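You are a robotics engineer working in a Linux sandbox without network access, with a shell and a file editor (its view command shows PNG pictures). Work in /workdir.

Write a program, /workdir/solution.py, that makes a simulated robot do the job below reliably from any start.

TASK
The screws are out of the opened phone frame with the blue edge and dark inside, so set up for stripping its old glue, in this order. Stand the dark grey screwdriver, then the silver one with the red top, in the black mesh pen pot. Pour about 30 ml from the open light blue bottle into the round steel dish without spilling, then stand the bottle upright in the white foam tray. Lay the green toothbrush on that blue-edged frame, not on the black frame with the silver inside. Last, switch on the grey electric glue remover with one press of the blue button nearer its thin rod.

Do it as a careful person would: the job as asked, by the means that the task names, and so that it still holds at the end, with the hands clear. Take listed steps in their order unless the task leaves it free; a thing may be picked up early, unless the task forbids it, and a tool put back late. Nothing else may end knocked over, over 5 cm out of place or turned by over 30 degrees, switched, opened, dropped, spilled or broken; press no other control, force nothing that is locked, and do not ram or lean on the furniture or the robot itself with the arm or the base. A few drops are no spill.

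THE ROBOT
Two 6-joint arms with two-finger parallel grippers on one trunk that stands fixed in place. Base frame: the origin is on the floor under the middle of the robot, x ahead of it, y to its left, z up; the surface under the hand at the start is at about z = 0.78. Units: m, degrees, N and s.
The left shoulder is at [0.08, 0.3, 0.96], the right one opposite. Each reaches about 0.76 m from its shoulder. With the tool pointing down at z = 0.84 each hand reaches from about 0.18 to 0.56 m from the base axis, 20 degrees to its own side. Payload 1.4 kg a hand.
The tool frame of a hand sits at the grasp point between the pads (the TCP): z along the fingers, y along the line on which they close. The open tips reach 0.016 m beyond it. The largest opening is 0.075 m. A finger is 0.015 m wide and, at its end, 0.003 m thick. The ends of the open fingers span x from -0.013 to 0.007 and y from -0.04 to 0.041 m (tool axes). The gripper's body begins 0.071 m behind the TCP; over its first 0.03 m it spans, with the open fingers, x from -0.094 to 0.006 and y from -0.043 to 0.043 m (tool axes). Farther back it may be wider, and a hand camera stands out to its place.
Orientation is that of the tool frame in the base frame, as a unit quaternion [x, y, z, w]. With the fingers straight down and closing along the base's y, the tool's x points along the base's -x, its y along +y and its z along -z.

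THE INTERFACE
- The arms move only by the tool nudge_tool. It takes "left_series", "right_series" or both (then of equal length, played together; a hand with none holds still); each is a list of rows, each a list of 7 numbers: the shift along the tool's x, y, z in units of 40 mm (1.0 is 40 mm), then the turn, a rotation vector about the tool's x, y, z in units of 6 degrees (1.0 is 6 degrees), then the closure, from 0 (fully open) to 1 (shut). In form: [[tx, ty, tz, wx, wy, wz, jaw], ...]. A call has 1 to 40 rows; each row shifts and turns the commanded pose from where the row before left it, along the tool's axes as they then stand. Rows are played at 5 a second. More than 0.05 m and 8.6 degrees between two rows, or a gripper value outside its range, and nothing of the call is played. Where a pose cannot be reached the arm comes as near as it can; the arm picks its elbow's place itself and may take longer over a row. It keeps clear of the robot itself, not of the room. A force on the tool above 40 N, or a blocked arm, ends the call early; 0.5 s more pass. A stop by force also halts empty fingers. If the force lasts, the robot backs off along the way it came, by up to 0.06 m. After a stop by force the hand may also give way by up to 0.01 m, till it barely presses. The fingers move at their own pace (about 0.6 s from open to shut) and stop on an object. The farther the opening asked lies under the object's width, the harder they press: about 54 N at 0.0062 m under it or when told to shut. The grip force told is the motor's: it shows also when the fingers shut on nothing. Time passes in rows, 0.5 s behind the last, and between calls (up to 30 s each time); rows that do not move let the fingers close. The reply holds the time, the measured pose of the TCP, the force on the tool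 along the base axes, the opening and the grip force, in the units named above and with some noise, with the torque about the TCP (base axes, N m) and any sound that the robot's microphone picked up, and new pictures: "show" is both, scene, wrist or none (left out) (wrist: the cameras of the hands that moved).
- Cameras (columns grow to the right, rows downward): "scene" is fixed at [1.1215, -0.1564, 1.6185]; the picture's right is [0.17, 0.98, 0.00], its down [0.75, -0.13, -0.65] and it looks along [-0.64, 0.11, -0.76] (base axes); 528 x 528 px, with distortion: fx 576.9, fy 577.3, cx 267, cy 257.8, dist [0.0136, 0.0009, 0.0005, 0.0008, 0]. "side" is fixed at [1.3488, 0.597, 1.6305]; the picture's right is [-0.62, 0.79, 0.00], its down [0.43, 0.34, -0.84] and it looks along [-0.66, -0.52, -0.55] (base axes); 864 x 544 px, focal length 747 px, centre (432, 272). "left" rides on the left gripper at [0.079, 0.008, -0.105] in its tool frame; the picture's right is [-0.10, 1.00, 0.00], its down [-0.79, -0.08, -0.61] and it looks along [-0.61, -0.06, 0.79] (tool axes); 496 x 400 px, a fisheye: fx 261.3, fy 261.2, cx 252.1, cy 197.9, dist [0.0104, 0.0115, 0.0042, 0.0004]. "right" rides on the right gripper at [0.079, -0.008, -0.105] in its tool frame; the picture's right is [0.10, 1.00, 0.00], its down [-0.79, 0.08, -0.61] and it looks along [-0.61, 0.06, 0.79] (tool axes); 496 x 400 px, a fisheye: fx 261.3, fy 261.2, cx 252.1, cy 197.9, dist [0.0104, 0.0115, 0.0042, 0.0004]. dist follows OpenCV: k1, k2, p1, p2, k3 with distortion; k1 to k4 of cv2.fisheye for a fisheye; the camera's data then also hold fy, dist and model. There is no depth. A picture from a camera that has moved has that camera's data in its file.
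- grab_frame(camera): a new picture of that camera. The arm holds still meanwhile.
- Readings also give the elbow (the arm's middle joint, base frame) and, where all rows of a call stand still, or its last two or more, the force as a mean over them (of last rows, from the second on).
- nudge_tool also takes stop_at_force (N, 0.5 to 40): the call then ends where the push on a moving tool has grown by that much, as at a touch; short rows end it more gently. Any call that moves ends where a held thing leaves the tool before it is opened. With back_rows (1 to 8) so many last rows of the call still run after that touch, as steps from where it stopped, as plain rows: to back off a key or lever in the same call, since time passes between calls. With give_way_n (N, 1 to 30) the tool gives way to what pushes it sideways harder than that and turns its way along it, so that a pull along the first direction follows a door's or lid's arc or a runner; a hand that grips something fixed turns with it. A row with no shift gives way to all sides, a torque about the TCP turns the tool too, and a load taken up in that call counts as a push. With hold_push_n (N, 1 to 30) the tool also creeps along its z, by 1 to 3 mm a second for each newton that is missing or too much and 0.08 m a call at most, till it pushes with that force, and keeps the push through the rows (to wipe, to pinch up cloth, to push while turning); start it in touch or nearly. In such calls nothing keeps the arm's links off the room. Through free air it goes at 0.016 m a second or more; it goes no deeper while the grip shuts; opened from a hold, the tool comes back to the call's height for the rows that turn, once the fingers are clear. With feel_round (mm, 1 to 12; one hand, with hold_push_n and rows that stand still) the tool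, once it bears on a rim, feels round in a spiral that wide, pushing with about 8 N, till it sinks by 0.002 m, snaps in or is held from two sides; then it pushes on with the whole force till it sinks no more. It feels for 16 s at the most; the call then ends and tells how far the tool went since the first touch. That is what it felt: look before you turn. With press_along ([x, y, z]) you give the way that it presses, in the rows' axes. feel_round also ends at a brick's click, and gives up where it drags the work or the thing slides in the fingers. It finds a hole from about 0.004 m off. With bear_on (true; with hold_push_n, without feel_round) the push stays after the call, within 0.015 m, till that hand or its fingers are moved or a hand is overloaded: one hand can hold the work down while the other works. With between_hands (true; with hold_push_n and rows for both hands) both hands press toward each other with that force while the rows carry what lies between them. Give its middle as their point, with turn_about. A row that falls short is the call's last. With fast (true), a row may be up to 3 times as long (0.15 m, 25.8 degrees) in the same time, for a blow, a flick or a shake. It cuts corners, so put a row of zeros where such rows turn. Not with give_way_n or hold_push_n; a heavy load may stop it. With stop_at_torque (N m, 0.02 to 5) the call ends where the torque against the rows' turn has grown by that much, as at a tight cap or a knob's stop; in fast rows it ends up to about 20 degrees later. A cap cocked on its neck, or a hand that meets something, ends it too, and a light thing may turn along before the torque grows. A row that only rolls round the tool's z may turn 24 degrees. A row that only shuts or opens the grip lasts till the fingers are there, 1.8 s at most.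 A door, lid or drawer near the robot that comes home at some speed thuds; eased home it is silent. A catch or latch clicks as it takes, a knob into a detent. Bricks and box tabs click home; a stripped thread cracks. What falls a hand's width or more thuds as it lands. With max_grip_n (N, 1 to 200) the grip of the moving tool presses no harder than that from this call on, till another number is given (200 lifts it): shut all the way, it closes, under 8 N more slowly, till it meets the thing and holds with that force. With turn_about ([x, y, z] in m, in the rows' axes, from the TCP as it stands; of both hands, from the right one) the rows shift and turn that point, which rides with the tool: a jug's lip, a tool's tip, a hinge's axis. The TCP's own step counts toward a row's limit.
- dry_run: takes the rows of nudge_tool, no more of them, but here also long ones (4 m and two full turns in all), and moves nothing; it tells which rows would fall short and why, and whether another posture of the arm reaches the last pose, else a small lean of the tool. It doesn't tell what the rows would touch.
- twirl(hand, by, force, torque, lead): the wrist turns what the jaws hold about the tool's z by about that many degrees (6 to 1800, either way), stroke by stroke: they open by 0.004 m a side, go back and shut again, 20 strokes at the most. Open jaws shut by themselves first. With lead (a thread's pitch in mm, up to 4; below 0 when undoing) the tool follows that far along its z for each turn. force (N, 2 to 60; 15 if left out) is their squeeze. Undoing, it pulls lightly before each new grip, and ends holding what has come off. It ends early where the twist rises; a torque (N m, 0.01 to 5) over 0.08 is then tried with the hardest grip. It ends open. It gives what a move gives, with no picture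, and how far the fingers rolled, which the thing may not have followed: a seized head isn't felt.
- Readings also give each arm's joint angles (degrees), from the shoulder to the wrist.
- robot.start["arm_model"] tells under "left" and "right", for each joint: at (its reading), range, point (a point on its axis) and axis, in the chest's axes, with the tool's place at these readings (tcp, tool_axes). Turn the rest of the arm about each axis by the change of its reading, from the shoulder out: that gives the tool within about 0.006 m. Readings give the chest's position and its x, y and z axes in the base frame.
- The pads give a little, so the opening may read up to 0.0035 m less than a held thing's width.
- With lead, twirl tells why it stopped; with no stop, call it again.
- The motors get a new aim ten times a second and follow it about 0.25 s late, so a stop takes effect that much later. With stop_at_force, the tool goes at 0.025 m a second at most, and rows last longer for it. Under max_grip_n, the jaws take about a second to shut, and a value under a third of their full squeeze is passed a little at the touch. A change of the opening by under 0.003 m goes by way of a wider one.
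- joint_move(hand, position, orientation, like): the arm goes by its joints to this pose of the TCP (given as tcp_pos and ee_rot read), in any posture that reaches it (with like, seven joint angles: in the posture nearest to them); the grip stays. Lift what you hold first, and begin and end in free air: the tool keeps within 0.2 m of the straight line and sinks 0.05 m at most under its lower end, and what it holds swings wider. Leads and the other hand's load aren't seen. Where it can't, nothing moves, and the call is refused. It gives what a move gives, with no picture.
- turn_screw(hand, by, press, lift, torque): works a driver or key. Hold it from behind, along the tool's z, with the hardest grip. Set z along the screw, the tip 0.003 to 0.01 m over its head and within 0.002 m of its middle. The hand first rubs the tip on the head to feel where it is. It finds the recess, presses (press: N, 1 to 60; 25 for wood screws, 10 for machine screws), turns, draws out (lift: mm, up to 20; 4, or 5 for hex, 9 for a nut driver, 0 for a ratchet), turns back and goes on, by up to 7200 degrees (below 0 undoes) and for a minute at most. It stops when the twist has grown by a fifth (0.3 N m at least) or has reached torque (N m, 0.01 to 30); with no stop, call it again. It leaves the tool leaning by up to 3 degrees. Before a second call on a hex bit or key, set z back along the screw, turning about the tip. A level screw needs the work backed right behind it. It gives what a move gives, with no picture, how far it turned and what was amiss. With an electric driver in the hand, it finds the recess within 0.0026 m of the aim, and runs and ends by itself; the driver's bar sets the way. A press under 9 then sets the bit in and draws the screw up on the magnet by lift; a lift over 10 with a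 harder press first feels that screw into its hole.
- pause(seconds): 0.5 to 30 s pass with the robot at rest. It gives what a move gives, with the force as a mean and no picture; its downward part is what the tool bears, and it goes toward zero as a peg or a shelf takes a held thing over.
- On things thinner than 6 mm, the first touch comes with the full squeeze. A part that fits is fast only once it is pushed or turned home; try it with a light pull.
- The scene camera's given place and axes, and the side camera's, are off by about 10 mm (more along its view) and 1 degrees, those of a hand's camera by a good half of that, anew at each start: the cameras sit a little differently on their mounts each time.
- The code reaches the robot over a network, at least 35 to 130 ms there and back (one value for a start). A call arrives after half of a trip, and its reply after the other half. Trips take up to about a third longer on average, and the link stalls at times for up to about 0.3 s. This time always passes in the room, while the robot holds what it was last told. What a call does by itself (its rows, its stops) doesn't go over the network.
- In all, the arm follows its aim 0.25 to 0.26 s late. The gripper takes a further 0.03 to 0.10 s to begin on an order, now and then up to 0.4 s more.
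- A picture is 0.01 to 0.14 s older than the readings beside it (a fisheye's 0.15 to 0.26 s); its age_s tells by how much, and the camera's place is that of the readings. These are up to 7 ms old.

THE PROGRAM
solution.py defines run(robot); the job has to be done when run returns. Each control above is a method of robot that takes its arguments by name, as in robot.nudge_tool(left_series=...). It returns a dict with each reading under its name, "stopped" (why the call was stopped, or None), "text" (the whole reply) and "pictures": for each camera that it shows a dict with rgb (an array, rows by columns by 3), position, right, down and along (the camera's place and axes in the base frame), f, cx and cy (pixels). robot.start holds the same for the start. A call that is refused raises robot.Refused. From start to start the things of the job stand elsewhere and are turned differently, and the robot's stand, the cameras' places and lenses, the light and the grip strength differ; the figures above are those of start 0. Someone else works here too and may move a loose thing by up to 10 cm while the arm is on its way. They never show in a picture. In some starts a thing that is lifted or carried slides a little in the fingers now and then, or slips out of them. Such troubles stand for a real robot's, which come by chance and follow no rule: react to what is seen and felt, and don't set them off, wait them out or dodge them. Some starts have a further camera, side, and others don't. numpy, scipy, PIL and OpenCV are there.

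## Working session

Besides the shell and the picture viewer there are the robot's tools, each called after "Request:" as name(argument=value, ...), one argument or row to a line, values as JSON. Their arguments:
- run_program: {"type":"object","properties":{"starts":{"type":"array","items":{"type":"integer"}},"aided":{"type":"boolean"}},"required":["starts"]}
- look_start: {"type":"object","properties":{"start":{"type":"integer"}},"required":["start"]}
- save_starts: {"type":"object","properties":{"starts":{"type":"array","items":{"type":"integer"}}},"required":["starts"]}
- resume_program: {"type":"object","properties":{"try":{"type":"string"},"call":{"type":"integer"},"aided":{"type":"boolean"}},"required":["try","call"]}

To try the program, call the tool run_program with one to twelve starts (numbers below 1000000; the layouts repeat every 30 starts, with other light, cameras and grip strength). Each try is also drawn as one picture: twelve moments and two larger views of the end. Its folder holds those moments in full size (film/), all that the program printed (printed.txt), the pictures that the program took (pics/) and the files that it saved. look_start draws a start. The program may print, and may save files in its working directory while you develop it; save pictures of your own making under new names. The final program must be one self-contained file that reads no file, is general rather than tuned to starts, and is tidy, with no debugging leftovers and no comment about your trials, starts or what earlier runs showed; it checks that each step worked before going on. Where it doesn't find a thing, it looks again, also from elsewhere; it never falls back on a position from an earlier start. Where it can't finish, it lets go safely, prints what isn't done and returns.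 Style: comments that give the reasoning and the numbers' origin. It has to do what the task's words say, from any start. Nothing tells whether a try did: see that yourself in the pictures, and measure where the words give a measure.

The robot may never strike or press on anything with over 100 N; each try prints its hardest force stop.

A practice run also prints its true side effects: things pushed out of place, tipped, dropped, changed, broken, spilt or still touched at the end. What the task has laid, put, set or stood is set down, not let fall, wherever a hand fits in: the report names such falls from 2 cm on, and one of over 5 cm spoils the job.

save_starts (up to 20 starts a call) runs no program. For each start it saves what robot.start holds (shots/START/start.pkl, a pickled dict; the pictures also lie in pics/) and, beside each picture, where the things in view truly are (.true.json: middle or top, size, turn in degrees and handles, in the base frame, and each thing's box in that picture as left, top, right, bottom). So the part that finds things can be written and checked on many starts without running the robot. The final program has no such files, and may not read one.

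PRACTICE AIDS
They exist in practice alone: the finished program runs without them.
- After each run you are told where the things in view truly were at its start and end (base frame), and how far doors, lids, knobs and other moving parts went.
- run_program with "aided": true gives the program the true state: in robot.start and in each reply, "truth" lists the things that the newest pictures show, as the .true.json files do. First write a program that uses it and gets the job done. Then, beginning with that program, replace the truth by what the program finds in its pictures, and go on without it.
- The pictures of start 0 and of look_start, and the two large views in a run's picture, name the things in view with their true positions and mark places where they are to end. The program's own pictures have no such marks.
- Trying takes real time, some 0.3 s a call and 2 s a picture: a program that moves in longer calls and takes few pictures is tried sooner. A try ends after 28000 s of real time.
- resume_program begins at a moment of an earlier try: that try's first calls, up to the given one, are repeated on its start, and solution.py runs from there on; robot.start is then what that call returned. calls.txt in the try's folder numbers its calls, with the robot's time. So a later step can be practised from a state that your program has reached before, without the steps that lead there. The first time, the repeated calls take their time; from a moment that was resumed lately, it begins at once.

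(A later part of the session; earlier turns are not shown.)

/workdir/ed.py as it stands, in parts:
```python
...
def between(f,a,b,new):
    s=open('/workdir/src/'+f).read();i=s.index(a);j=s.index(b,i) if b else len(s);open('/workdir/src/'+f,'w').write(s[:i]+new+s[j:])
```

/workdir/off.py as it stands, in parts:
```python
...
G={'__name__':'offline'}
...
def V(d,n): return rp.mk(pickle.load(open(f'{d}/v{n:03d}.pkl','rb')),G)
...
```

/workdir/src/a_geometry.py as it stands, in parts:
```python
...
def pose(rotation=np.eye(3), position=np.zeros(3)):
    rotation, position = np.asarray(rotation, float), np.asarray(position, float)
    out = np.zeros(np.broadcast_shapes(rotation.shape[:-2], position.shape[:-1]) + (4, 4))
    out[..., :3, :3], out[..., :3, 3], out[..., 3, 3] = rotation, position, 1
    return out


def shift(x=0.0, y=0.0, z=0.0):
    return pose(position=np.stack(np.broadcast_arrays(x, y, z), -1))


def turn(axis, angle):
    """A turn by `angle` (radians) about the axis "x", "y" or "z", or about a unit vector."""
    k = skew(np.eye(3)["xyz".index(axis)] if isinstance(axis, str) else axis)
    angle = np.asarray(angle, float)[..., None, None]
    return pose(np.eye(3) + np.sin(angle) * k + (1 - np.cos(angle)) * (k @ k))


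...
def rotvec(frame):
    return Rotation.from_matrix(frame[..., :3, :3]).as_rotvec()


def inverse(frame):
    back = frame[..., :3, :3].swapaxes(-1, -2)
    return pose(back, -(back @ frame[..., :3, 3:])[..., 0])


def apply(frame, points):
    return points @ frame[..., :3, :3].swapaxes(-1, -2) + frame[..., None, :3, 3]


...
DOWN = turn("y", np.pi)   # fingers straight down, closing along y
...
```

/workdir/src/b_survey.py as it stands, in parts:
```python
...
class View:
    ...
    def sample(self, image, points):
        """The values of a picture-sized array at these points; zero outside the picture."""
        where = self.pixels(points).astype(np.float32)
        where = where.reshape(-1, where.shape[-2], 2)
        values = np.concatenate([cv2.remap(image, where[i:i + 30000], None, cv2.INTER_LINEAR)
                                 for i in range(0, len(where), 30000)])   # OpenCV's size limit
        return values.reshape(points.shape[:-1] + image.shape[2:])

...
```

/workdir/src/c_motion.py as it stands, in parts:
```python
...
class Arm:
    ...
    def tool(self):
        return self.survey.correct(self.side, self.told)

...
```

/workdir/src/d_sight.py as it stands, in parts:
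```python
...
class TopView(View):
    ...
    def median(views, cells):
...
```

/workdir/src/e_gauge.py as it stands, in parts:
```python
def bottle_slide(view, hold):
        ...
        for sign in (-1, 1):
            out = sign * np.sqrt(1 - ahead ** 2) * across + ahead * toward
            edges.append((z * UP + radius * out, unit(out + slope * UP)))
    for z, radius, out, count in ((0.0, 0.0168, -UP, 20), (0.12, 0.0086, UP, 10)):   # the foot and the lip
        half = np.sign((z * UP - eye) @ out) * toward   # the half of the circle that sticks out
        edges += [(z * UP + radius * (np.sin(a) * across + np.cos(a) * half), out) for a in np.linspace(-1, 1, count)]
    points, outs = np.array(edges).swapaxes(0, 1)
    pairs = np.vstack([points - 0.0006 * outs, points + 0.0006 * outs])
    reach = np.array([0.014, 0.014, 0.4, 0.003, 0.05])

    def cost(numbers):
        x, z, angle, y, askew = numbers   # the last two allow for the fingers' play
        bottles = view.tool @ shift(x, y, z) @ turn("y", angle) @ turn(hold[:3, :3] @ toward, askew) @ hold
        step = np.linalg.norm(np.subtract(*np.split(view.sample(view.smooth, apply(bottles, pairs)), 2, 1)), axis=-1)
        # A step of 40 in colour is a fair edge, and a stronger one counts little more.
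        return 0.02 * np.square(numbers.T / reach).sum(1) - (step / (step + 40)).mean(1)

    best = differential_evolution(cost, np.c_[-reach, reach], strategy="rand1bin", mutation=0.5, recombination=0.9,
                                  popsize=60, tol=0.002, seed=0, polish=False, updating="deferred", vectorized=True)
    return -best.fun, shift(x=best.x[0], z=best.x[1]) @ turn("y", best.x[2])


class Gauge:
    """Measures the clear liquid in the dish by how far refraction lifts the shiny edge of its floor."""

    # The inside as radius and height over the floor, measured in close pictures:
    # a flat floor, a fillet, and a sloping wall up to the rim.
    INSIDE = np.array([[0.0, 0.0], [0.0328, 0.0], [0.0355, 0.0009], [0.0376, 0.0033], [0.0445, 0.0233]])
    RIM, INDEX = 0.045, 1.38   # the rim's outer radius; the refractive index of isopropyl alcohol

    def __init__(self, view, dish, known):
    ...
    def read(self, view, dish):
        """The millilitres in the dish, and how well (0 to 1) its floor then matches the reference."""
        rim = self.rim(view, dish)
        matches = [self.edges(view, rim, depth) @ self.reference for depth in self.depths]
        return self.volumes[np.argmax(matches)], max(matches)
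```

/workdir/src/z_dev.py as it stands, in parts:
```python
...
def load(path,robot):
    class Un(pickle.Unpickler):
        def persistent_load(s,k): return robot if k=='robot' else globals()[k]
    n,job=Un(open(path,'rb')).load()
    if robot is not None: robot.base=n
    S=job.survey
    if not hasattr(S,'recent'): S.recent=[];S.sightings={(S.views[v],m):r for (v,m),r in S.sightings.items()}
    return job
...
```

```bash
cd /workdir && grep -n 'truth\|tie' runs/028_start30/out.txt | cut -c1-200; cat sheet.py; python3 sheet.py runs/028_start30 4 140 141 142 143 144 145 148 43; python3 - <<'E'
import pickle
L=pickle.load(open('runs/028_start30/log.pkl','rb'))
for i in range(410,446):
    n,k,r=L[i]
    t=[t for t in r.get('truth',[]) or [] if t['name']=='alcohol bottle']
    print(i,n,r.get('time'),r.get('right_tcp_pos'),r.get('right_grip_width'),t and (t[0]['centre'],t[0].get('tilt')))
E
```

```text
1:   [tie] (-0.8 -2.8 0.0 |2) [[1.0, 0.0], [-2.0, 1.0], [0.0, -1.0], [1.0, 0.0], [-1.0, -0.0], [-0.0, -1.0]]
45:   [truth] grey precision screwdriver [0.468, 0.03, 0.829] -> [0.474, 0.031, 0.829] 112.0 61 call 122
371:   [truth] cleaning toothbrush [0.528, 0.168, 0.786] -> [0.525, 0.164, 0.786] -54.0 2 call 640
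import sys,cv2,numpy as np
d=sys.argv[1];ims=[]
for a in sys.argv[3:]:
    im=cv2.imread(f'{d}/v{int(a):03d}.png' if a.isdigit() else f'{d}/{a}');im=cv2.resize(im,None,fx=400/im.shape[0],fy=400/im.shape[0],interpolation=cv2.INTER_AREA)
    o=np.zeros((400,496,3),np.uint8);w=im.shape[1];im=im[:,max(0,(w-496)//2):][:,:496];o[:,:im.shape[1]]=im;cv2.putText(o,a,(5,20),0,.6,(0,255,255),2);ims.append(o)
n=int(sys.argv[2])
while len(ims)%n: ims.append(0*ims[0])
cv2.imwrite('view/s.png',np.vstack([np.hstack(ims[i:i+n]) for i in range(0,len(ims),n)]))
410 nudge_tool 886.6 [0.5774, -0.4291, 0.8627] 0.0348 ([0.578, -0.43, 0.842], 1)
411 nudge_tool 887.7 [0.5761, -0.4286, 0.8552] 0.0598 ([0.579, -0.43, 0.841], 0)
412 nudge_tool 889.5 [0.5589, -0.4024, 0.8973] 0.0598 ([0.579, -0.43, 0.841], 0)
413 nudge_tool 891.1 [0.558, -0.4011, 0.9433] 0.0598 ([0.579, -0.43, 0.841], 0)
414 nudge_tool 893.7 [0.2616, -0.3049, 1.1098] 0.0598 ([0.579, -0.43, 0.841], 0)
415 nudge_tool 897.0 [0.6122, -0.1777, 0.8692] 0.0748 ([0.579, -0.43, 0.841], 0)
416 nudge_tool 897.8 [0.6122, -0.1776, 0.8692] 0.0748 ([0.579, -0.43, 0.841], 0)
417 nudge_tool 902.8 [0.5872, -0.1923, 0.8726] 0.0748 ([0.579, -0.43, 0.841], 0)
418 nudge_tool 903.6 [0.5871, -0.1923, 0.8725] 0.0748 ([0.579, -0.43, 0.841], 0)
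419 nudge_tool 908.7 [0.6342, -0.2584, 0.9264] 0.0748 ([0.579, -0.43, 0.841], 0)
420 nudge_tool 909.5 [0.634, -0.2583, 0.9243] 0.0748 ([0.579, -0.43, 0.841], 0)
421 nudge_tool 912.4 [0.6349, -0.2832, 0.8788] 0.0748 ([0.579, -0.43, 0.841], 0)
422 nudge_tool 913.2 [0.6348, -0.2833, 0.8787] 0.0748 ([0.579, -0.43, 0.841], 0)
423 nudge_tool 917.6 [0.5069, -0.4002, 0.9846] 0.0748 ([0.579, -0.43, 0.841], 0)
424 nudge_tool 918.4 [0.507, -0.401, 0.985] 0.0748 ([0.579, -0.43, 0.841], 0)
425 nudge_tool 923.2 [0.5121, -0.3266, 0.9933] 0.0748 ([0.579, -0.43, 0.841], 0)
426 nudge_tool 924.0 [0.5121, -0.3265, 0.9932] 0.0748 ([0.579, -0.43, 0.841], 0)
427 nudge_tool 927.8 [0.2608, -0.3041, 1.1085] 0.0748 ([0.579, -0.43, 0.841], 0)
428 nudge_tool 933.7 [0.5668, -0.3832, 0.8897] 0.0748 ([0.579, -0.43, 0.841], 0)
429 nudge_tool 934.5 [0.5667, -0.3832, 0.8897] 0.0748 ([0.579, -0.43, 0.841], 0)
430 nudge_tool 935.4 [0.5758, -0.397, 0.8752] 0.0748 ([0.579, -0.43, 0.841], 0)
431 nudge_tool 936.2 [0.5735, -0.4051, 0.865] 0.0748 ([0.579, -0.43, 0.841], 0)
432 nudge_tool 937.0 [0.5731, -0.4049, 0.8614] 0.0748 ([0.579, -0.43, 0.841], 0)
433 nudge_tool 937.8 [0.5757, -0.4056, 0.8608] 0.0748 ([0.579, -0.43, 0.841], 0)
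434 nudge_tool 938.6 [0.5754, -0.4055, 0.8608] 0.0748 ([0.579, -0.43, 0.841], 0)
435 nudge_tool 939.4 [0.5743, -0.405, 0.8604] 0.0748 ([0.579, -0.43, 0.841], 0)
436 nudge_tool 940.4 [0.5776, -0.4173, 0.8568] 0.0748 ([0.579, -0.43, 0.841], 0)
437 nudge_tool 941.1 [0.5775, -0.4202, 0.8555] 0.0748 ([0.579, -0.43, 0.841], 0)
438 nudge_tool 941.9 [0.578, -0.421, 0.8542] 0.0748 ([0.579, -0.43, 0.841], 0)
439 nudge_tool 942.7 [0.5784, -0.4209, 0.8529] 0.0748 ([0.579, -0.43, 0.841], 0)
440 nudge_tool 943.5 [0.5788, -0.4208, 0.8531] 0.0748 ([0.579, -0.43, 0.841], 0)
441 nudge_tool 945.2 [0.5791, -0.4209, 0.8508] 0.0358 ([0.579, -0.43, 0.842], 0)
442 nudge_tool 946.0 [0.5791, -0.421, 0.8508] 0.0358 ([0.579, -0.43, 0.842], 0)
443 nudge_tool 948.0 [0.5738, -0.4191, 0.9169] 0.0348 ([0.572, -0.43, 0.884], 2)
444 nudge_tool 948.8 [0.5744, -0.4193, 0.9184] 0.0348 ([0.573, -0.43, 0.886], 2)
445 nudge_tool 954.8 [0.6306, -0.1371, 0.8886] 0.0348 ([0.634, -0.111, 0.874], 47)
```

View /workdir/view/s.png

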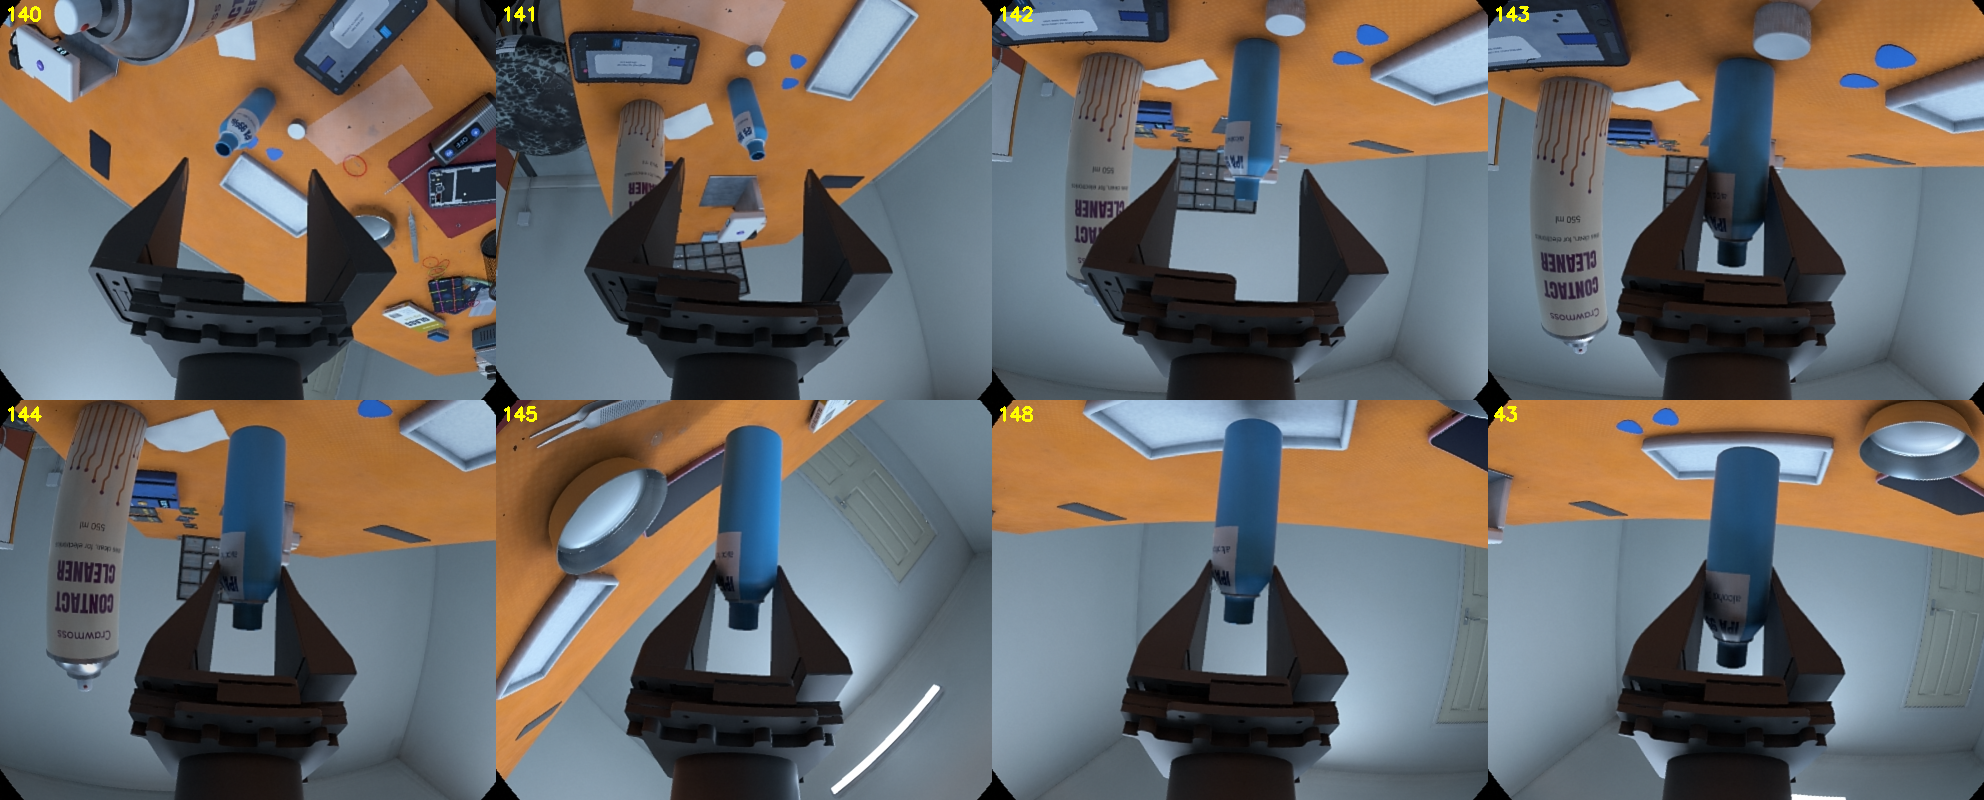

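```bash
cd /workdir && cat off.py ed.py && cat > t_sl2.py <<'E'
from off import *
import re,glob,sys,pickle
def cases():
    for d in sorted(glob.glob('runs/02[678]_start*')):
        try: L=open(d+'/out.txt').read().split('\n')
        except: continue
        tilt=None;held=None;plans={}
        for i,l in enumerate(L):
            m=re.search(r'plan light blue bottle (\w+) (\S+) \[(.*)\]',l)
            if m: plans[m[1]]=float(m[3].split()[2])
            m=re.search(r'shut light blue bottle \S+ <v\d+ (\w+)>',l)
            if m: tilt=plans[m[1]];ang=0;last=None
            m=re.search(r'\[held\] \d+ err \[(.*)\] tilt (\S+) (\S+)',l)
            if m: held=(np.array(m[1].split(),float),float(m[2]) if m[2]!='None' else 0,float(m[3]))
            m=re.search(r'hold light blue bottle \S+ <v(\d+) (\w+)> \((\S+) (\S+) (\S+) ',l)
            if m and ' slide ' in L[i+1]:
                p=np.array([m[3],m[4],m[5]],float)/1000
                if last is not None and np.linalg.norm(p-last[0])>1e-4: ang+=last[1]
                s=re.search(r'slide (\S+) \((\S+) \S+ (\S+) .*\) (\S+)',L[i+1])
                last=(p,np.radians(float(s[4])))
                yield d,int(m[1]),p,tilt,ang,held,float(s[1])
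if __name__=='__main__':
    C=[]
    for d,n,p,tilt,ang,held,sc in cases():
        v=V(d,n)
        R=(inverse(turn('y',-tilt)@DOWN))
        best=None
        for da in np.radians(np.linspace(-4,4,81)):
            h=pose(position=p)@turn('y',ang+da)@R
            e=abs(np.degrees(np.arccos((v.tool@h)[2,2]))-held[2])+20*abs(da)
            if best is None or e<best[0]: best=(e,h)
        C.append((d,n,best[1],held,sc))
    pickle.dump(C,open('view/slcases.pkl','wb'));print(len(C))
E
python3 t_sl2.py
```

```text
"""offline: from off import * ; ck(path) -> job ; replay(dir, tail) runs the tail's exp on the recorded log"""
import rp,sys,os,pickle,traceback,numpy as np
G={'__name__':'offline'}
rp.code(G);os.makedirs('/tmp/off',exist_ok=True);os.chdir('/tmp/off')
exec(compile(open('/workdir/src/z_dev.py').read(),'z_dev','exec'),G);G['F']=sys.stdout;os.chdir('/workdir')
_show=G['show']
G['show']=lambda a:'<view>' if isinstance(a,G['View']) else _show(a)
G['check']=lambda *a:None
globals().update({k:v for k,v in G.items() if not k.startswith('__')})
def ck(path): return G['load'](path,None)
def V(d,n): return rp.mk(pickle.load(open(f'{d}/v{n:03d}.pkl','rb')),G)
def replay(d,tail):
    """returns the locals of every frame at the end"""
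    exec(compile(open(f'/workdir/src/{tail}.py').read(),tail,'exec'),G)
    r=G['REC'][0]=G['Rec'](rp.Replay(d))
    try: G['exp'](r)
    except BaseException as e:
        print('stopped:',repr(e));tb=e.__traceback__;out={}
        while tb: out[tb.tb_frame.f_code.co_name]=tb.tb_frame.f_locals;tb=tb.tb_next
        return out
def sub(f,a,b):
    s=open('/workdir/src/'+f).read();assert s.count(a)==1,(f,s.count(a),a);open('/workdir/src/'+f,'w').write(s.replace(a,b))
def between(f,a,b,new):
    s=open('/workdir/src/'+f).read();i=s.index(a);j=s.index(b,i) if b else len(s);open('/workdir/src/'+f,'w').write(s[:i]+new+s[j:])
378
```

```bash
cd /workdir && cp -r src src_028 && PYTHONPATH=. python3 - <<'E'
from ed import *
between('e_gauge.py',"    reach = np.array([0.014, 0.014, 0.4, 0.003, 0.05])","class Gauge",'''    reach = np.array([0.014, 0.014, 0.4, 0.003, 0.05])
    axis, outward = hold[:3, 2], np.cross([0, 1, 0], hold[:3, 2])

    def slides(down, out, angle, y=0.0):
        return pose(position=np.multiply.outer(out, outward) - np.multiply.outer(down, axis)) @ shift(y=y) @ turn("y", angle)

    def cost(numbers):   # the last two allow for the fingers' play
        bottles = view.tool @ slides(*numbers[:4]) @ turn(hold[:3, :3] @ toward, numbers[4]) @ hold
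        step = np.linalg.norm(np.subtract(*np.split(view.sample(view.smooth, apply(bottles, pairs)), 2, 1)), axis=-1)
        # A step of 40 in colour is a fair edge, and a stronger one counts little more.
        return 0.02 * np.square(numbers.T / reach).sum(1) - (step / (step + 40)).mean(1)

    # Its weight can draw it down till the fingers are at its shoulder.
    best = differential_evolution(cost, np.c_[-reach, np.r_[0.035, reach[1:]]], strategy="rand1bin", mutation=0.5, recombination=0.9,
                                  popsize=60, tol=0.002, seed=0, polish=False, updating="deferred", vectorized=True)
    return -best.fun, slides(*best.x[:3])


''')
E
cat > t_sl3.py <<'E'
from off import *
import pickle,time,sys
C=pickle.load(open('view/slcases.pkl','rb'))
k=int(sys.argv[1]);out=[]
for d,n,h,held,sc in C[k::2]:
    v=V(d,n);t=time.time();s,sl=G['bottle_slide'](v,h);t=time.time()-t
    c=np.array([[0,0,.061]]);mv=1000*(apply(sl@h,c)-apply(h,c))[0]
    tl=np.degrees(np.arccos((v.tool@sl@h)[2,2]))
    out.append((d,n,sc,s,held[0],held[0]-mv,held[1]-held[2],held[1]-tl,held[1],t,np.degrees(rotvec(sl)[1])))
pickle.dump(out,open(f'view/slres{k}.pkl','wb'))
E
cat > t_sl4.py <<'E'
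import pickle,numpy as np
R=pickle.load(open('view/slres0.pkl','rb'))+pickle.load(open('view/slres1.pkl','rb'));R.sort(key=lambda r:r[:2])
e=np.array([r[7] for r in R]);big=np.array([r[8]>15 for r in R])
print('n',len(R),'t',np.mean([r[9] for r in R]),'tilt res (tilted)',e[big].mean(),e[big].std(),np.percentile(abs(e[big]),[50,90,99]),'score',np.percentile([r[3] for r in R],[1,10,50]))
P=np.array([r[5] for r in R]);print(P.mean(0),P.std(0))
for r in R:
    if abs(r[7])>4 or np.hypot(r[5][0],r[5][2])>7 or abs(r[2]-r[3])>.02 or r[3]<.55: print(r[0][5:],r[1],'%.2f %.2f'%r[2:4],r[4],r[5].round(0),'%.1f %.1f'%r[6:8],r[8],'%.1f'%r[10])
E
(OMP_NUM_THREADS=1 python3 t_sl3.py 0 & OMP_NUM_THREADS=1 python3 t_sl3.py 1; wait); python3 t_sl4.py
```

```text
n 378 t 0.26954138594329674 tilt res (tilted) -0.2622999443274696 0.9977640200646934 [0.69385868 1.49934939 2.61284056] score [0.53156802 0.59593254 0.67519653]
[0.00604808 0.56613757 0.87103197] [2.97872027 2.05406202 2.76255011]
027_start15 92 0.68 0.68 [5. 5. 0.] [ 7.  5. -3.] -1.0 -0.2 48.0 -4.6
027_start15 100 0.68 0.68 [ 6.  5. -2.] [ 7.  5. -3.] -0.1 -0.2 48.0 1.5
027_start15 108 0.68 0.68 [ 6.  4. -3.] [ 6.  4. -4.] -0.4 -0.4 48.0 0.7
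027_start27 437 0.66 0.66 [-5.  2.  5.] [-5.  2.  5.] 1.4 1.4 54.0 -0.2
027_start27 471 0.43 0.62 [19.  0. 23.] [2. 0. 4.] 3.0 -1.0 5.0 3.9
027_start27 472 0.40 0.61 [13.  4. 21.] [-4.  4.  1.] 1.5 1.0 54.0 2.6
027_start27 475 0.43 0.59 [15.  0. 20.] [-3.  0.  2.] 2.3 -0.6 52.0 3.7
027_start27 480 0.40 0.60 [11.  3. 26.] [-5.  3.  4.] 0.9 0.7 54.0 0.8
027_start27 484 0.41 0.61 [12.  2. 26.] [-4.  2.  4.] 0.3 0.2 53.0 0.5
027_start27 487 0.43 0.55 [16.  1. 23.] [-3.  1.  2.] -0.8 -0.8 49.0 -0.1
027_start27 492 0.40 0.61 [12.  3. 25.] [-4.  3.  3.] 1.1 0.9 54.0 0.7
027_start27 495 0.42 0.56 [16.  1. 23.] [-2.  1.  2.] -1.2 -1.7 49.0 0.7
027_start27 500 0.40 0.60 [13.  3. 25.] [-4.  3.  3.] 1.6 1.5 54.0 0.9
027_start27 503 0.40 0.59 [19.  1. 24.] [3. 1. 2.] 0.1 -1.1 50.0 1.5
027_start27 508 0.41 0.61 [13.  3. 26.] [-3.  3.  4.] 0.6 0.5 53.0 0.6
027_start27 511 0.44 0.52 [16.  1. 23.] [-2.  1.  2.] -1.0 -1.3 49.0 0.4
027_start27 516 0.40 0.60 [12.  3. 25.] [-4.  3.  3.] 0.7 0.6 53.0 0.7
027_start27 519 0.40 0.59 [18.  1. 23.] [2. 1. 2.] 0.2 -0.9 50.0 1.4
027_start27 524 0.40 0.60 [12.  3. 26.] [-4.  3.  3.] 0.4 0.7 53.0 -1.9
027_start27 527 0.43 0.55 [15.  1. 25.] [-3.  1.  3.] -1.9 -0.3 48.0 -2.2
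027_start27 532 0.40 0.60 [12.  3. 27.] [-4.  3.  4.] 0.2 0.4 53.0 -1.9
027_start27 536 0.41 0.60 [13.  3. 26.] [-3.  3.  3.] 0.4 0.6 53.0 -1.8
027_start27 539 0.43 0.50 [15.  2. 25.] [-2.  2.  7.] -2.8 -1.8 47.0 -1.4
027_start27 544 0.40 0.60 [13.  3. 27.] [-3.  3.  4.] 0.2 0.4 53.0 -1.2
027_start27 548 0.40 0.60 [13.  3. 27.] [-3.  3.  4.] 0.4 0.6 53.0 -1.9
027_start27 551 0.43 0.55 [15.  2. 26.] [-3.  2.  4.] -2.7 -0.7 47.0 -2.7
027_start27 556 0.40 0.60 [13.  2. 26.] [-3.  2.  3.] 0.0 0.2 53.0 -2.0
027_start27 559 0.45 0.53 [16.  2. 25.] [-2.  2.  3.] -1.8 -0.3 48.0 -2.0
027_start27 564 0.41 0.60 [13.  2. 26.] [-3.  2.  3.] 0.5 0.8 53.0 -2.3
027_start27 567 0.45 0.54 [16.  2. 25.] [-2.  2.  3.] -1.6 -0.2 48.0 -1.9
027_start27 572 0.41 0.60 [12.  3. 27.] [-4.  3.  4.] 0.1 0.3 53.0 -1.5
027_start27 576 0.40 0.60 [13.  2. 27.] [-3.  2.  4.] -0.1 0.2 53.0 -2.6
027_start27 579 0.43 0.55 [16.  2. 26.] [-2.  2.  3.] -1.8 -1.4 48.0 -0.5
027_start27 584 0.41 0.60 [12.  2. 27.] [-4.  2.  4.] 0.1 0.4 53.0 -2.4
027_start27 588 0.40 0.59 [13.  2. 29.] [-4.  2.  4.] 0.8 1.3 53.0 -4.6
027_start27 591 0.42 0.54 [15.  2. 27.] [-3.  2.  3.] -4.0 -2.3 46.0 -2.4
027_start27 596 0.40 0.59 [13.  2. 29.] [-3.  2.  4.] 0.9 1.4 54.0 -4.2
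027_start27 600 0.40 0.59 [13.  2. 29.] [-3.  2.  4.] 0.0 0.6 53.0 -4.3
027_start27 603 0.44 0.54 [16.  1. 27.] [-2.  1.  3.] -4.1 -1.3 46.0 -4.1
027_start27 608 0.40 0.58 [14.  2. 29.] [-3.  2.  4.] 0.5 1.0 53.0 -4.3
027_start27 614 0.40 0.58 [12.  3. 30.] [-4.  3.  6.] 0.8 1.3 53.0 -4.8
027_start27 618 0.41 0.58 [14.  3. 30.] [-4.  3.  5.] 0.5 1.1 53.0 -4.6
027_start27 622 0.34 0.50 [19. -2. 29.] [ 1. -2.  4.] 5.4 3.3 6.0 -3.3
027_start27 624 0.36 0.55 [21.  1. 28.] [2. 1. 4.] 4.8 1.2 5.0 -3.9
027_start27 626 0.36 0.55 [20. -0. 28.] [ 2. -0.  3.] 4.8 3.8 5.0 -1.4
027_start27 628 0.36 0.54 [21. -1. 28.] [ 3. -1.  4.] 3.7 1.9 4.0 -2.3
027_start27 629 0.34 0.53 [22. -1. 28.] [ 3. -1.  4.] 3.8 1.1 4.0 -3.0
028_start30 144 0.49 0.60 [11. -4. 23.] [-3. -4.  3.] 0.8 0.8 2.0 -0.3
028_start30 145 0.40 0.59 [13.  1. 18.] [-1.  1. -2.] -2.2 -2.2 47.0 -0.2
028_start30 148 0.39 0.59 [18.  0. 20.] [ 1.  0. -1.] 2.5 -0.6 3.0 3.1
028_start30 154 0.42 0.55 [23.  3. 29.] [4. 3. 2.] 3.8 -1.2 4.0 -5.0
028_start30 157 0.42 0.55 [24.  1. 30.] [5. 1. 3.] 2.4 -0.9 3.0 -4.4
028_start36 44 0.68 0.68 [ 0.  1. -3.] [-2.  1. -7.] -0.9 -0.9 54.0 0.7
028_start36 54 0.69 0.69 [ 0.  2. -7.] [-0.  2. -8.] -0.8 -0.3 54.0 -3.4
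028_start36 64 0.69 0.69 [ 0.  2. -8.] [ 0.  2. -9.] -1.0 -0.5 54.0 -3.0
028_start36 74 0.69 0.69 [ 1.  1. -8.] [ 1.  1. -9.] -0.9 -0.4 54.0 -3.2
028_start36 84 0.69 0.69 [ 0.  2. -7.] [ 1.  2. -8.] -0.8 -0.1 54.0 -4.2
028_start36 94 0.70 0.70 [ 4.  2. -7.] [ 1.  2. -9.] -0.3 -0.1 54.0 -1.8
028_start36 110 0.69 0.69 [-2.  1. -7.] [-1.  1. -7.] 0.5 0.5 54.0 0.3
028_start36 120 0.68 0.68 [-3.  1. -7.] [-2.  1. -8.] 0.1 0.1 54.0 -0.1
028_start36 130 0.69 0.69 [-2. -0. -7.] [-1. -0. -8.] 0.1 0.1 54.0 0.1
028_start36 140 0.68 0.68 [-1.  1. -6.] [-0.  1. -8.] 0.2 0.2 54.0 -1.8
028_start36 150 0.68 0.68 [-1.  0. -7.] [-2.  0. -8.] 0.6 0.6 54.0 -0.1
028_start44 52 0.41 0.58 [22. -1. 17.] [ 7. -1.  0.] -1.2 -5.4 1.0 4.5
028_start44 53 0.47 0.58 [21. -2. 19.] [ 6. -2.  2.] -0.2 -2.2 38.0 4.6
028_start44 56 0.52 0.59 [21. -2. 18.] [ 6. -2.  2.] -1.7 -5.7 48.0 4.4
```

```bash
cd /workdir && grep -H ' hover ' runs/02[5-8]_start*/out.txt | sed -E 's/runs\/([0-9]+_start[0-9]+)\/out.txt: *([0-9]+) +[0-9]+ +[0-9]+ hover (.*) ([0-9.]+) \(.*\) ([0-9.]+) <(v[0-9]+).*/\3|\4|\5|\1|\2|\6/' | python3 -c "
import sys,collections,numpy as np
D=collections.defaultdict(list)
for l in sys.stdin:
    p=l.strip().split('|');D[p[0]].append((float(p[1]),float(p[2]),*p[3:]))
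for k,v in D.items():
    a=np.array([x[:2] for x in v]);print(k,len(v),np.percentile(a[:,0],[0,10,50]).round(2),(1000*np.percentile(a[:,1],[50,80,90])).round(1))
    for x in v:
        if x[1]>.005: print('    ',x)
"; grep -h 'truth\]' runs/02[5-8]_start*/out.txt | python3 -c "
import sys,re,numpy as np
for l in sys.stdin:
    m=re.search(r'\] (.*) (\[.*\]) -> (\[.*\]) ',l);a,b=np.array(eval(m[2])),np.array(eval(m[3]))
    if m[1] in('pen pot','steel screw dish','alcohol bottle','blue phone frame','cleaning toothbrush') or 'tray' in m[1]: print(m[1],(1000*(b-a)).round(0))
" | sort | head -60
```

```text
dark grey screwdriver 37 [0.2  0.83 0.93] [4.4 6.1 7.4]
     (0.1969, 0.0164, '025_start20', '51', 'v005')
     (0.87, 0.0082, '025_start20', '75', 'v012')
     (0.8885, 0.0076, '025_start20', '105', 'v018')
     (0.8661, 0.0073, '025_start3', '79', 'v012')
     (0.9452, 0.0052, '025_start4', '48', 'v005')
     (0.9093, 0.0061, '025_start7', '50', 'v005')
     (0.8918, 0.0072, '025_start7', '112', 'v021')
     (0.9339, 0.0074, '027_start15', '51', 'v005')
     (0.9055, 0.0054, '027_start22', '58', 'v007')
     (0.942, 0.0059, '027_start26', '49', 'v005')
     (0.9477, 0.0058, '028_start30', '50', 'v005')
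     (0.9247, 0.0074, '028_start35', '58', 'v007')
     (0.9269, 0.0052, '028_start36', '50', 'v005')
     (0.9467, 0.0053, '028_start41', '50', 'v005')
     (0.9359, 0.0052, '028_start42', '53', 'v005')
silver screwdriver 27 [0.89 0.96 0.97] [2.1 2.6 3.2]
light blue bottle 39 [0.81 0.86 0.95] [ 5.2  9.6 13.2]
     (0.9697, 0.0066, '025_start20', '214', 'v059')
     (0.9459, 0.008, '025_start8', '130', 'v039')
     (0.9034, 0.0074, '026_start22', '51', 'v007')
     (0.9525, 0.0052, '026_start24', '43', 'v003')
     (0.9435, 0.0093, '026_start26', '51', 'v007')
     (0.9539, 0.0072, '026_start27', '51', 'v007')
     (0.9466, 0.0052, '026_start28', '51', 'v007')
     (0.9311, 0.0097, '026_start29', '51', 'v007')
     (0.9575, 0.0055, '027_start2', '138', 'v042')
     (0.9541, 0.0058, '027_start22', '195', 'v057')
     (0.9622, 0.0101, '027_start27', '159', 'v045')
     (0.9541, 0.0055, '027_start27', '511', 'v184')
     (0.9648, 0.0143, '027_start27', '903', 'v328')
     (0.8664, 0.0144, '027_start27', '1264', 'v469')
     (0.9112, 0.0206, '027_start9', '131', 'v039')
     (0.9497, 0.0096, '027_start9', '149', 'v046')
     (0.8814, 0.0129, '028_start30', '429', 'v142')
     (0.8097, 0.0162, '028_start31', '138', 'v039')
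     (0.9573, 0.0056, '028_start35', '209', 'v059')
     (0.9426, 0.0065, '028_start42', '162', 'v046')
     (0.9525, 0.0115, '028_start44', '179', 'v050')
green toothbrush 21 [0.91 0.93 0.95] [3.3 4.8 5.1]
     (0.931, 0.0051, '025_start3', '274', 'v088')
     (0.9547, 0.0051, '028_start35', '344', 'v110')
     (0.9512, 0.0051, '028_start41', '257', 'v090')
glue remover 21 [0.97 0.97 0.98] [1.4 1.8 1.9]
cleaning toothbrush [-3. -3.  0.]
cleaning toothbrush [-3. -3.  0.]
cleaning toothbrush [-3. -3.  0.]
cleaning toothbrush [-3. -3.  0.]
cleaning toothbrush [-3. -3.  0.]
cleaning toothbrush [-3. -3.  0.]
cleaning toothbrush [-3. -3.  0.]
cleaning toothbrush [-3. -3.  0.]
cleaning toothbrush [-3. -3.  0.]
cleaning toothbrush [-3. -4.  0.]
cleaning toothbrush [-3. -4.  0.]
cleaning toothbrush [-3. -4.  0.]
cleaning toothbrush [-3. -4.  0.]
cleaning toothbrush [-3. -4.  0.]
cleaning toothbrush [-4. -3.  0.]
cleaning toothbrush [-4. -5.  0.]
cleaning toothbrush [-5. -4.  0.]
cleaning toothbrush [-5. -7.  0.]
foam screen tray [-2.  4.  0.]
pen pot [ 3. -3.  0.]
pen pot [ 4. -1.  0.]
pen pot [-2.  7.  0.]
pen pot [-4.  3.  0.]
pen pot [-56.  32.   0.]
pen pot [1. 7. 0.]
pen pot [6. 6. 0.]
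steel screw dish [ 0. 17.  0.]
steel screw dish [ 2. 20.  0.]
steel screw dish [-3.  6.  0.]
steel screw dish [0. 6. 0.]
steel screw dish [0. 9. 0.]
```

```bash
cd /workdir && grep -H 'truth\] \(steel\|cleaning\|foam\|pen\)' runs/02[5-8]_start*/out.txt | cut -c6-150 | awk '!/cleaning/ || c[substr($1,1,12)]++<2'; cat > t_hov.py <<'E'
from off import *
import re,glob,pickle
for d in sorted(glob.glob('runs/02[5-8]_start*')):
    L=open(d+'/out.txt').read().split('\n');log=None
    m=re.search(r'\[tie\] \((\S+) (\S+) \S+ \|(\S+)\)','\n'.join(L))
    for i,l in enumerate(L):
        m=re.search(r'locate light blue bottle (\S+) \((\S+) (\S+) ',l)
        if m: loc=np.array([m[2],m[3]],float)
        m=re.search(r'hover light blue bottle (\S+) \((\S+) (\S+) ',l)
        if m: hov=np.array([m[2],m[3]],float)
        m=re.search(r'down light blue bottle (\S+) \((\S+) (\S+) \S+ \|(\S+)\)',l)
        if m:
            a=np.radians(float(m[4]));u=-np.array([np.cos(a),np.sin(a)])
            h=[x for x in L[i:i+6] if '[held]' in x]
            if h:
                e=np.array(re.search(r'\[(.*?)\] tilt',h[0].split('err ')[1])[1].split(),float)
                al=(hov-loc)@u;cor=al*(1-3/max(abs(al),3))
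                fw=-e[0]*.5+e[2]*.866
                print(d[5:],'hover-loc along %.1f'%al,'truth-used %.1f'%fw,'truth-loc %.1f'%(fw+cor),'truth-hover %.1f'%(fw+cor-al),'down %.0f'%(e[0]*.866+e[2]*.5))
E
python3 t_hov.py
```

```text
025_start10/out.txt:   [truth] pen pot [0.464, 0.07, 0.829] -> [0.468, 0.069, 0.829] 81.0 0 call 58
025_start10/out.txt:   [truth] cleaning toothbrush [0.528, 0.218, 0.786] -> [0.524, 0.215, 0.786] -54.0 1 call 243
025_start17/out.txt:   [truth] cleaning toothbrush [0.478, 0.268, 0.786] -> [0.475, 0.265, 0.786] -54.0 1 call 280
025_start18/out.txt:   [truth] cleaning toothbrush [0.528, 0.218, 0.786] -> [0.525, 0.215, 0.786] -54.0 2 call 243
025_start20/out.txt:   [truth] cleaning toothbrush [0.528, 0.218, 0.786] -> [0.525, 0.215, 0.786] -54.0 1 call 322
025_start3/out.txt:   [truth] cleaning toothbrush [0.528, 0.168, 0.786] -> [0.523, 0.161, 0.786] -57.0 5 call 282
025_start7/out.txt:   [truth] cleaning toothbrush [0.528, 0.168, 0.786] -> [0.524, 0.163, 0.786] -54.0 0 call 352
025_start8/out.txt:   [truth] cleaning toothbrush [0.528, 0.168, 0.786] -> [0.525, 0.165, 0.786] -54.0 2 call 254
026_start26/out.txt:   [truth] pen pot [0.48, 0.07, 0.829] -> [0.424, 0.102, 0.829] -96.0 0 call 32
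026_start26/out.txt:   [truth] pen pot [0.424, 0.102, 0.829] -> [0.42, 0.105, 0.829] -96.0 0 call 33
026_start26/out.txt:   [truth] pen pot [0.42, 0.105, 0.829] -> [0.426, 0.111, 0.829] -97.0 0 call 147
027_start15/out.txt:   [truth] pen pot [0.296, -0.272, 0.829] -> [0.294, -0.265, 0.829] -22.0 0 call 154
027_start15/out.txt:   [truth] pen pot [0.294, -0.265, 0.829] -> [0.295, -0.258, 0.829] -21.0 0 call 155
027_start2/out.txt:   [truth] cleaning toothbrush [0.528, 0.218, 0.786] -> [0.525, 0.214, 0.786] -55.0 0 call 254
027_start22/out.txt:   [truth] cleaning toothbrush [0.528, 0.218, 0.786] -> [0.525, 0.214, 0.786] -53.0 1 call 400
027_start27/out.txt:   [truth] steel screw dish [0.64, -0.12, 0.792] -> [0.64, -0.114, 0.792] -90.0 0 call 1433
027_start27/out.txt:   [truth] steel screw dish [0.64, -0.114, 0.792] -> [0.637, -0.108, 0.792] -89.0 0 call 1492
027_start27/out.txt:   [truth] steel screw dish [0.637, -0.108, 0.792] -> [0.637, -0.099, 0.792] -91.0 0 call 1517
027_start27/out.txt:   [truth] foam screen tray [0.72, -0.27, 0.787] -> [0.718, -0.266, 0.787] -90.0 0 call 1541
027_start27/out.txt:   [truth] steel screw dish [0.637, -0.099, 0.792] -> [0.637, -0.082, 0.792] -89.0 0 call 1542
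027_start27/out.txt:   [truth] steel screw dish [0.637, -0.082, 0.792] -> [0.639, -0.062, 0.792] -88.0 0 call 1572
027_start29/out.txt:   [truth] cleaning toothbrush [0.528, 0.218, 0.786] -> [0.525, 0.215, 0.786] -55.0 3 call 253
027_start9/out.txt:   [truth] cleaning toothbrush [0.528, 0.218, 0.786] -> [0.525, 0.215, 0.786] -53.0 1 call 285
028_start30/out.txt:   [truth] cleaning toothbrush [0.528, 0.168, 0.786] -> [0.525, 0.164, 0.786] -54.0 2 call 640
028_start31/out.txt:   [truth] cleaning toothbrush [0.528, 0.218, 0.786] -> [0.523, 0.214, 0.786] -54.0 1 call 318
028_start35/out.txt:   [truth] cleaning toothbrush [0.528, 0.218, 0.786] -> [0.525, 0.214, 0.786] -54.0 2 call 350
028_start36/out.txt:   [truth] cleaning toothbrush [0.528, 0.168, 0.786] -> [0.525, 0.165, 0.786] -54.0 3 call 501
028_start41/out.txt:   [truth] pen pot [0.455, 0.062, 0.829] -> [0.458, 0.059, 0.829] 13.0 0 call 114
028_start41/out.txt:   [truth] cleaning toothbrush [0.528, 0.218, 0.786] -> [0.525, 0.214, 0.786] -54.0 0 call 262
028_start42/out.txt:   [truth] cleaning toothbrush [0.528, 0.268, 0.786] -> [0.525, 0.265, 0.786] -54.0 4 call 269
028_start44/out.txt:   [truth] cleaning toothbrush [0.528, 0.168, 0.786] -> [0.525, 0.165, 0.786] -55.0 0 call 456
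025_start10 hover-loc along -2.0 truth-used -0.5 truth-loc -0.5 truth-hover 1.5 down 1
025_start17 hover-loc along -3.2 truth-used -1.0 truth-loc -1.2 truth-hover 2.0 down 2
025_start18 hover-loc along -3.4 truth-used 2.6 truth-loc 2.2 truth-hover 5.6 down 2
025_start20 hover-loc along -6.3 truth-used 3.6 truth-loc 0.3 truth-hover 6.6 down -0
025_start3 hover-loc along 3.9 truth-used -0.1 truth-loc 0.8 truth-hover -3.1 down 2
025_start4 hover-loc along -3.8 truth-used -0.5 truth-loc -1.3 truth-hover 2.5 down 1
025_start7 hover-loc along -4.1 truth-used -0.5 truth-loc -1.6 truth-hover 2.5 down 1
025_start8 hover-loc along -7.7 truth-used 1.7 truth-loc -2.9 truth-hover 4.7 down 1
026_start21 hover-loc along -2.2 truth-used 0.9 truth-loc 0.9 truth-hover 3.0 down 0
026_start22 hover-loc along -7.4 truth-used 4.0 truth-loc -0.5 truth-hover 7.0 down 1
026_start24 hover-loc along -4.2 truth-used 2.2 truth-loc 1.1 truth-hover 5.2 down 0
026_start25 hover-loc along 0.8 truth-used 1.7 truth-loc 1.7 truth-hover 1.0 down 1
026_start26 hover-loc along -9.3 truth-used 1.7 truth-loc -4.6 truth-hover 4.7 down 1
026_start27 hover-loc along -6.7 truth-used 3.1 truth-loc -0.7 truth-hover 6.1 down 1
026_start28 hover-loc along -5.2 truth-used 1.7 truth-loc -0.5 truth-hover 4.7 down 1
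026_start29 hover-loc along -9.5 truth-used 5.8 truth-loc -0.7 truth-hover 8.8 down -0
027_start15 hover-loc along -0.2 truth-used 0.4 truth-loc 0.4 truth-hover 0.5 down 1
027_start19 hover-loc along -3.1 truth-used -2.4 truth-loc -2.5 truth-hover 0.6 down 2
027_start2 hover-loc along -5.0 truth-used 2.6 truth-loc 0.6 truth-hover 5.6 down 2
027_start22 hover-loc along -5.8 truth-used 2.6 truth-loc -0.2 truth-hover 5.6 down 2
027_start26 hover-loc along 1.5 truth-used -1.0 truth-loc -1.0 truth-hover -2.5 down 2
027_start27 hover-loc along -9.5 truth-used 7.1 truth-loc 0.6 truth-hover 10.1 down 2
027_start27 hover-loc along -5.1 truth-used 0.9 truth-loc -1.3 truth-hover 3.9 down 0
027_start27 hover-loc along -14.4 truth-used 9.8 truth-loc -1.6 truth-hover 12.8 down 1
027_start27 hover-loc along -14.3 truth-used 10.4 truth-loc -0.9 truth-hover 13.4 down 28
027_start29 hover-loc along -4.1 truth-used -1.0 truth-loc -2.1 truth-hover 2.0 down 2
027_start9 hover-loc along -9.6 truth-used 6.2 truth-loc -0.4 truth-hover 9.2 down 1
028_start30 hover-loc along 1.2 truth-used -0.5 truth-loc -0.5 truth-hover -1.7 down 1
028_start30 hover-loc along -12.9 truth-used 13.9 truth-loc 4.0 truth-hover 16.9 down 22
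028_start31 hover-loc along -2.4 truth-used 0.9 truth-loc 0.9 truth-hover 3.2 down 0
028_start35 hover-loc along -5.5 truth-used 2.6 truth-loc 0.1 truth-hover 5.6 down 2
028_start36 hover-loc along 2.4 truth-used 0.4 truth-loc 0.4 truth-hover -2.0 down 1
028_start41 hover-loc along -4.2 truth-used -1.0 truth-loc -2.2 truth-hover 2.0 down 2
028_start42 hover-loc along -6.1 truth-used 0.4 truth-loc -2.7 truth-hover 3.4 down 1
028_start43 hover-loc along -0.1 truth-used 0.4 truth-loc 0.4 truth-hover 0.5 down 1
028_start44 hover-loc along -11.5 truth-used 3.7 truth-loc -4.8 truth-hover 6.7 down 28
028_start44 hover-loc along 0.3 truth-used -0.5 truth-loc -0.5 truth-hover -0.8 down 1
```

```bash
cd /workdir && cat > t_hov2.py <<'E'
import re,glob,numpy as np
for name in ('dark grey screwdriver','silver screwdriver','green toothbrush'):
  rows=[]
  for d in sorted(glob.glob('runs/02[5-8]_start*')):
    L=open(d+'/out.txt').read().split('\n')
    for i,l in enumerate(L):
        m=re.search(r'locate %s (\S+) \((\S+) (\S+) \S+ \|(\S+)\)'%name,l)
        if m: loc=np.array([m[2],m[3]],float);hd=np.radians(float(m[4]))
        m=re.search(r'hover %s (\S+) \((\S+) (\S+) '%name,l)
        if m: hov=np.array([m[2],m[3]],float)
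        m=re.search(r'down %s (\S+) \((\S+) (\S+) \S+ \|(\S+)\)'%name,l)
        if m:
            a=np.radians(float(m[4]));u=np.array([np.cos(a),np.sin(a)])
            h=[x for x in L[i:i+6] if '[held]' in x]
            if h:
                e=np.array(re.search(r'\[(.*?)\] tilt',h[0].split('err ')[1])[1].split(),float)
                al=(hov-loc)@u;cor=al*(1-3/max(abs(al),3))
                rows.append((al,e[0],e[0]+cor,e[0]+cor-al,e[2]))
  r=np.array(rows);print(name,len(r),'hover-loc, truth-used, truth-loc, truth-hover, z');print(np.median(r,0).round(1),np.sqrt((r**2).mean(0)).round(1));print(r[abs(r[:,0])>4].round(1).tolist())
E
python3 t_hov2.py
```

```text
dark grey screwdriver 35 hover-loc, truth-used, truth-loc, truth-hover, z
[-4.1  9.   7.4 11.  -2. ] [ 4.4 10.1  8.9 12.1  8.5]
[[-4.9, 6.0, 4.1, 9.0, -1.0], [-8.1, 24.0, 18.9, 27.0, 22.0], [-7.5, 10.0, 5.5, 13.0, -5.0], [-7.1, -4.0, -8.1, -1.0, 3.0], [-4.7, 10.0, 8.3, 13.0, -1.0], [-6.0, 27.0, 24.0, 30.0, 24.0], [-7.1, 9.0, 4.9, 12.0, -5.0], [-4.6, 7.0, 5.4, 10.0, -2.0], [-7.3, -4.0, -8.3, -1.0, 2.0], [-4.9, 10.0, 8.1, 13.0, -6.0], [-5.6, 9.0, 6.4, 12.0, -2.0], [-4.2, 8.0, 6.8, 11.0, -3.0], [-5.7, 11.0, 8.3, 14.0, -3.0], [-4.5, 8.0, 6.5, 11.0, -2.0], [-6.9, 10.0, 6.1, 13.0, -5.0], [-5.1, 12.0, 9.9, 15.0, -3.0], [-5.1, 9.0, 6.9, 12.0, -3.0], [-4.1, 9.0, 7.9, 12.0, -5.0]]
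silver screwdriver 27 hover-loc, truth-used, truth-loc, truth-hover, z
[-1.2  5.   5.   6.6  1. ] [1.6 5.5 5.5 6.7 1.6]
[]
green toothbrush 21 hover-loc, truth-used, truth-loc, truth-hover, z
[-3.2  1.   0.   4.   1. ] [3.3 1.9 1.5 4.1 1.5]
[[-4.9, 2.0, 0.1, 5.0, 0.0], [-4.3, 1.0, -0.3, 4.0, 1.0], [-4.5, 1.0, -0.5, 4.0, 2.0], [-4.0, 3.0, 2.0, 6.0, 0.0], [-4.9, 1.0, -0.9, 4.0, 1.0], [-4.9, 5.0, 3.1, 8.0, -1.0]]
```

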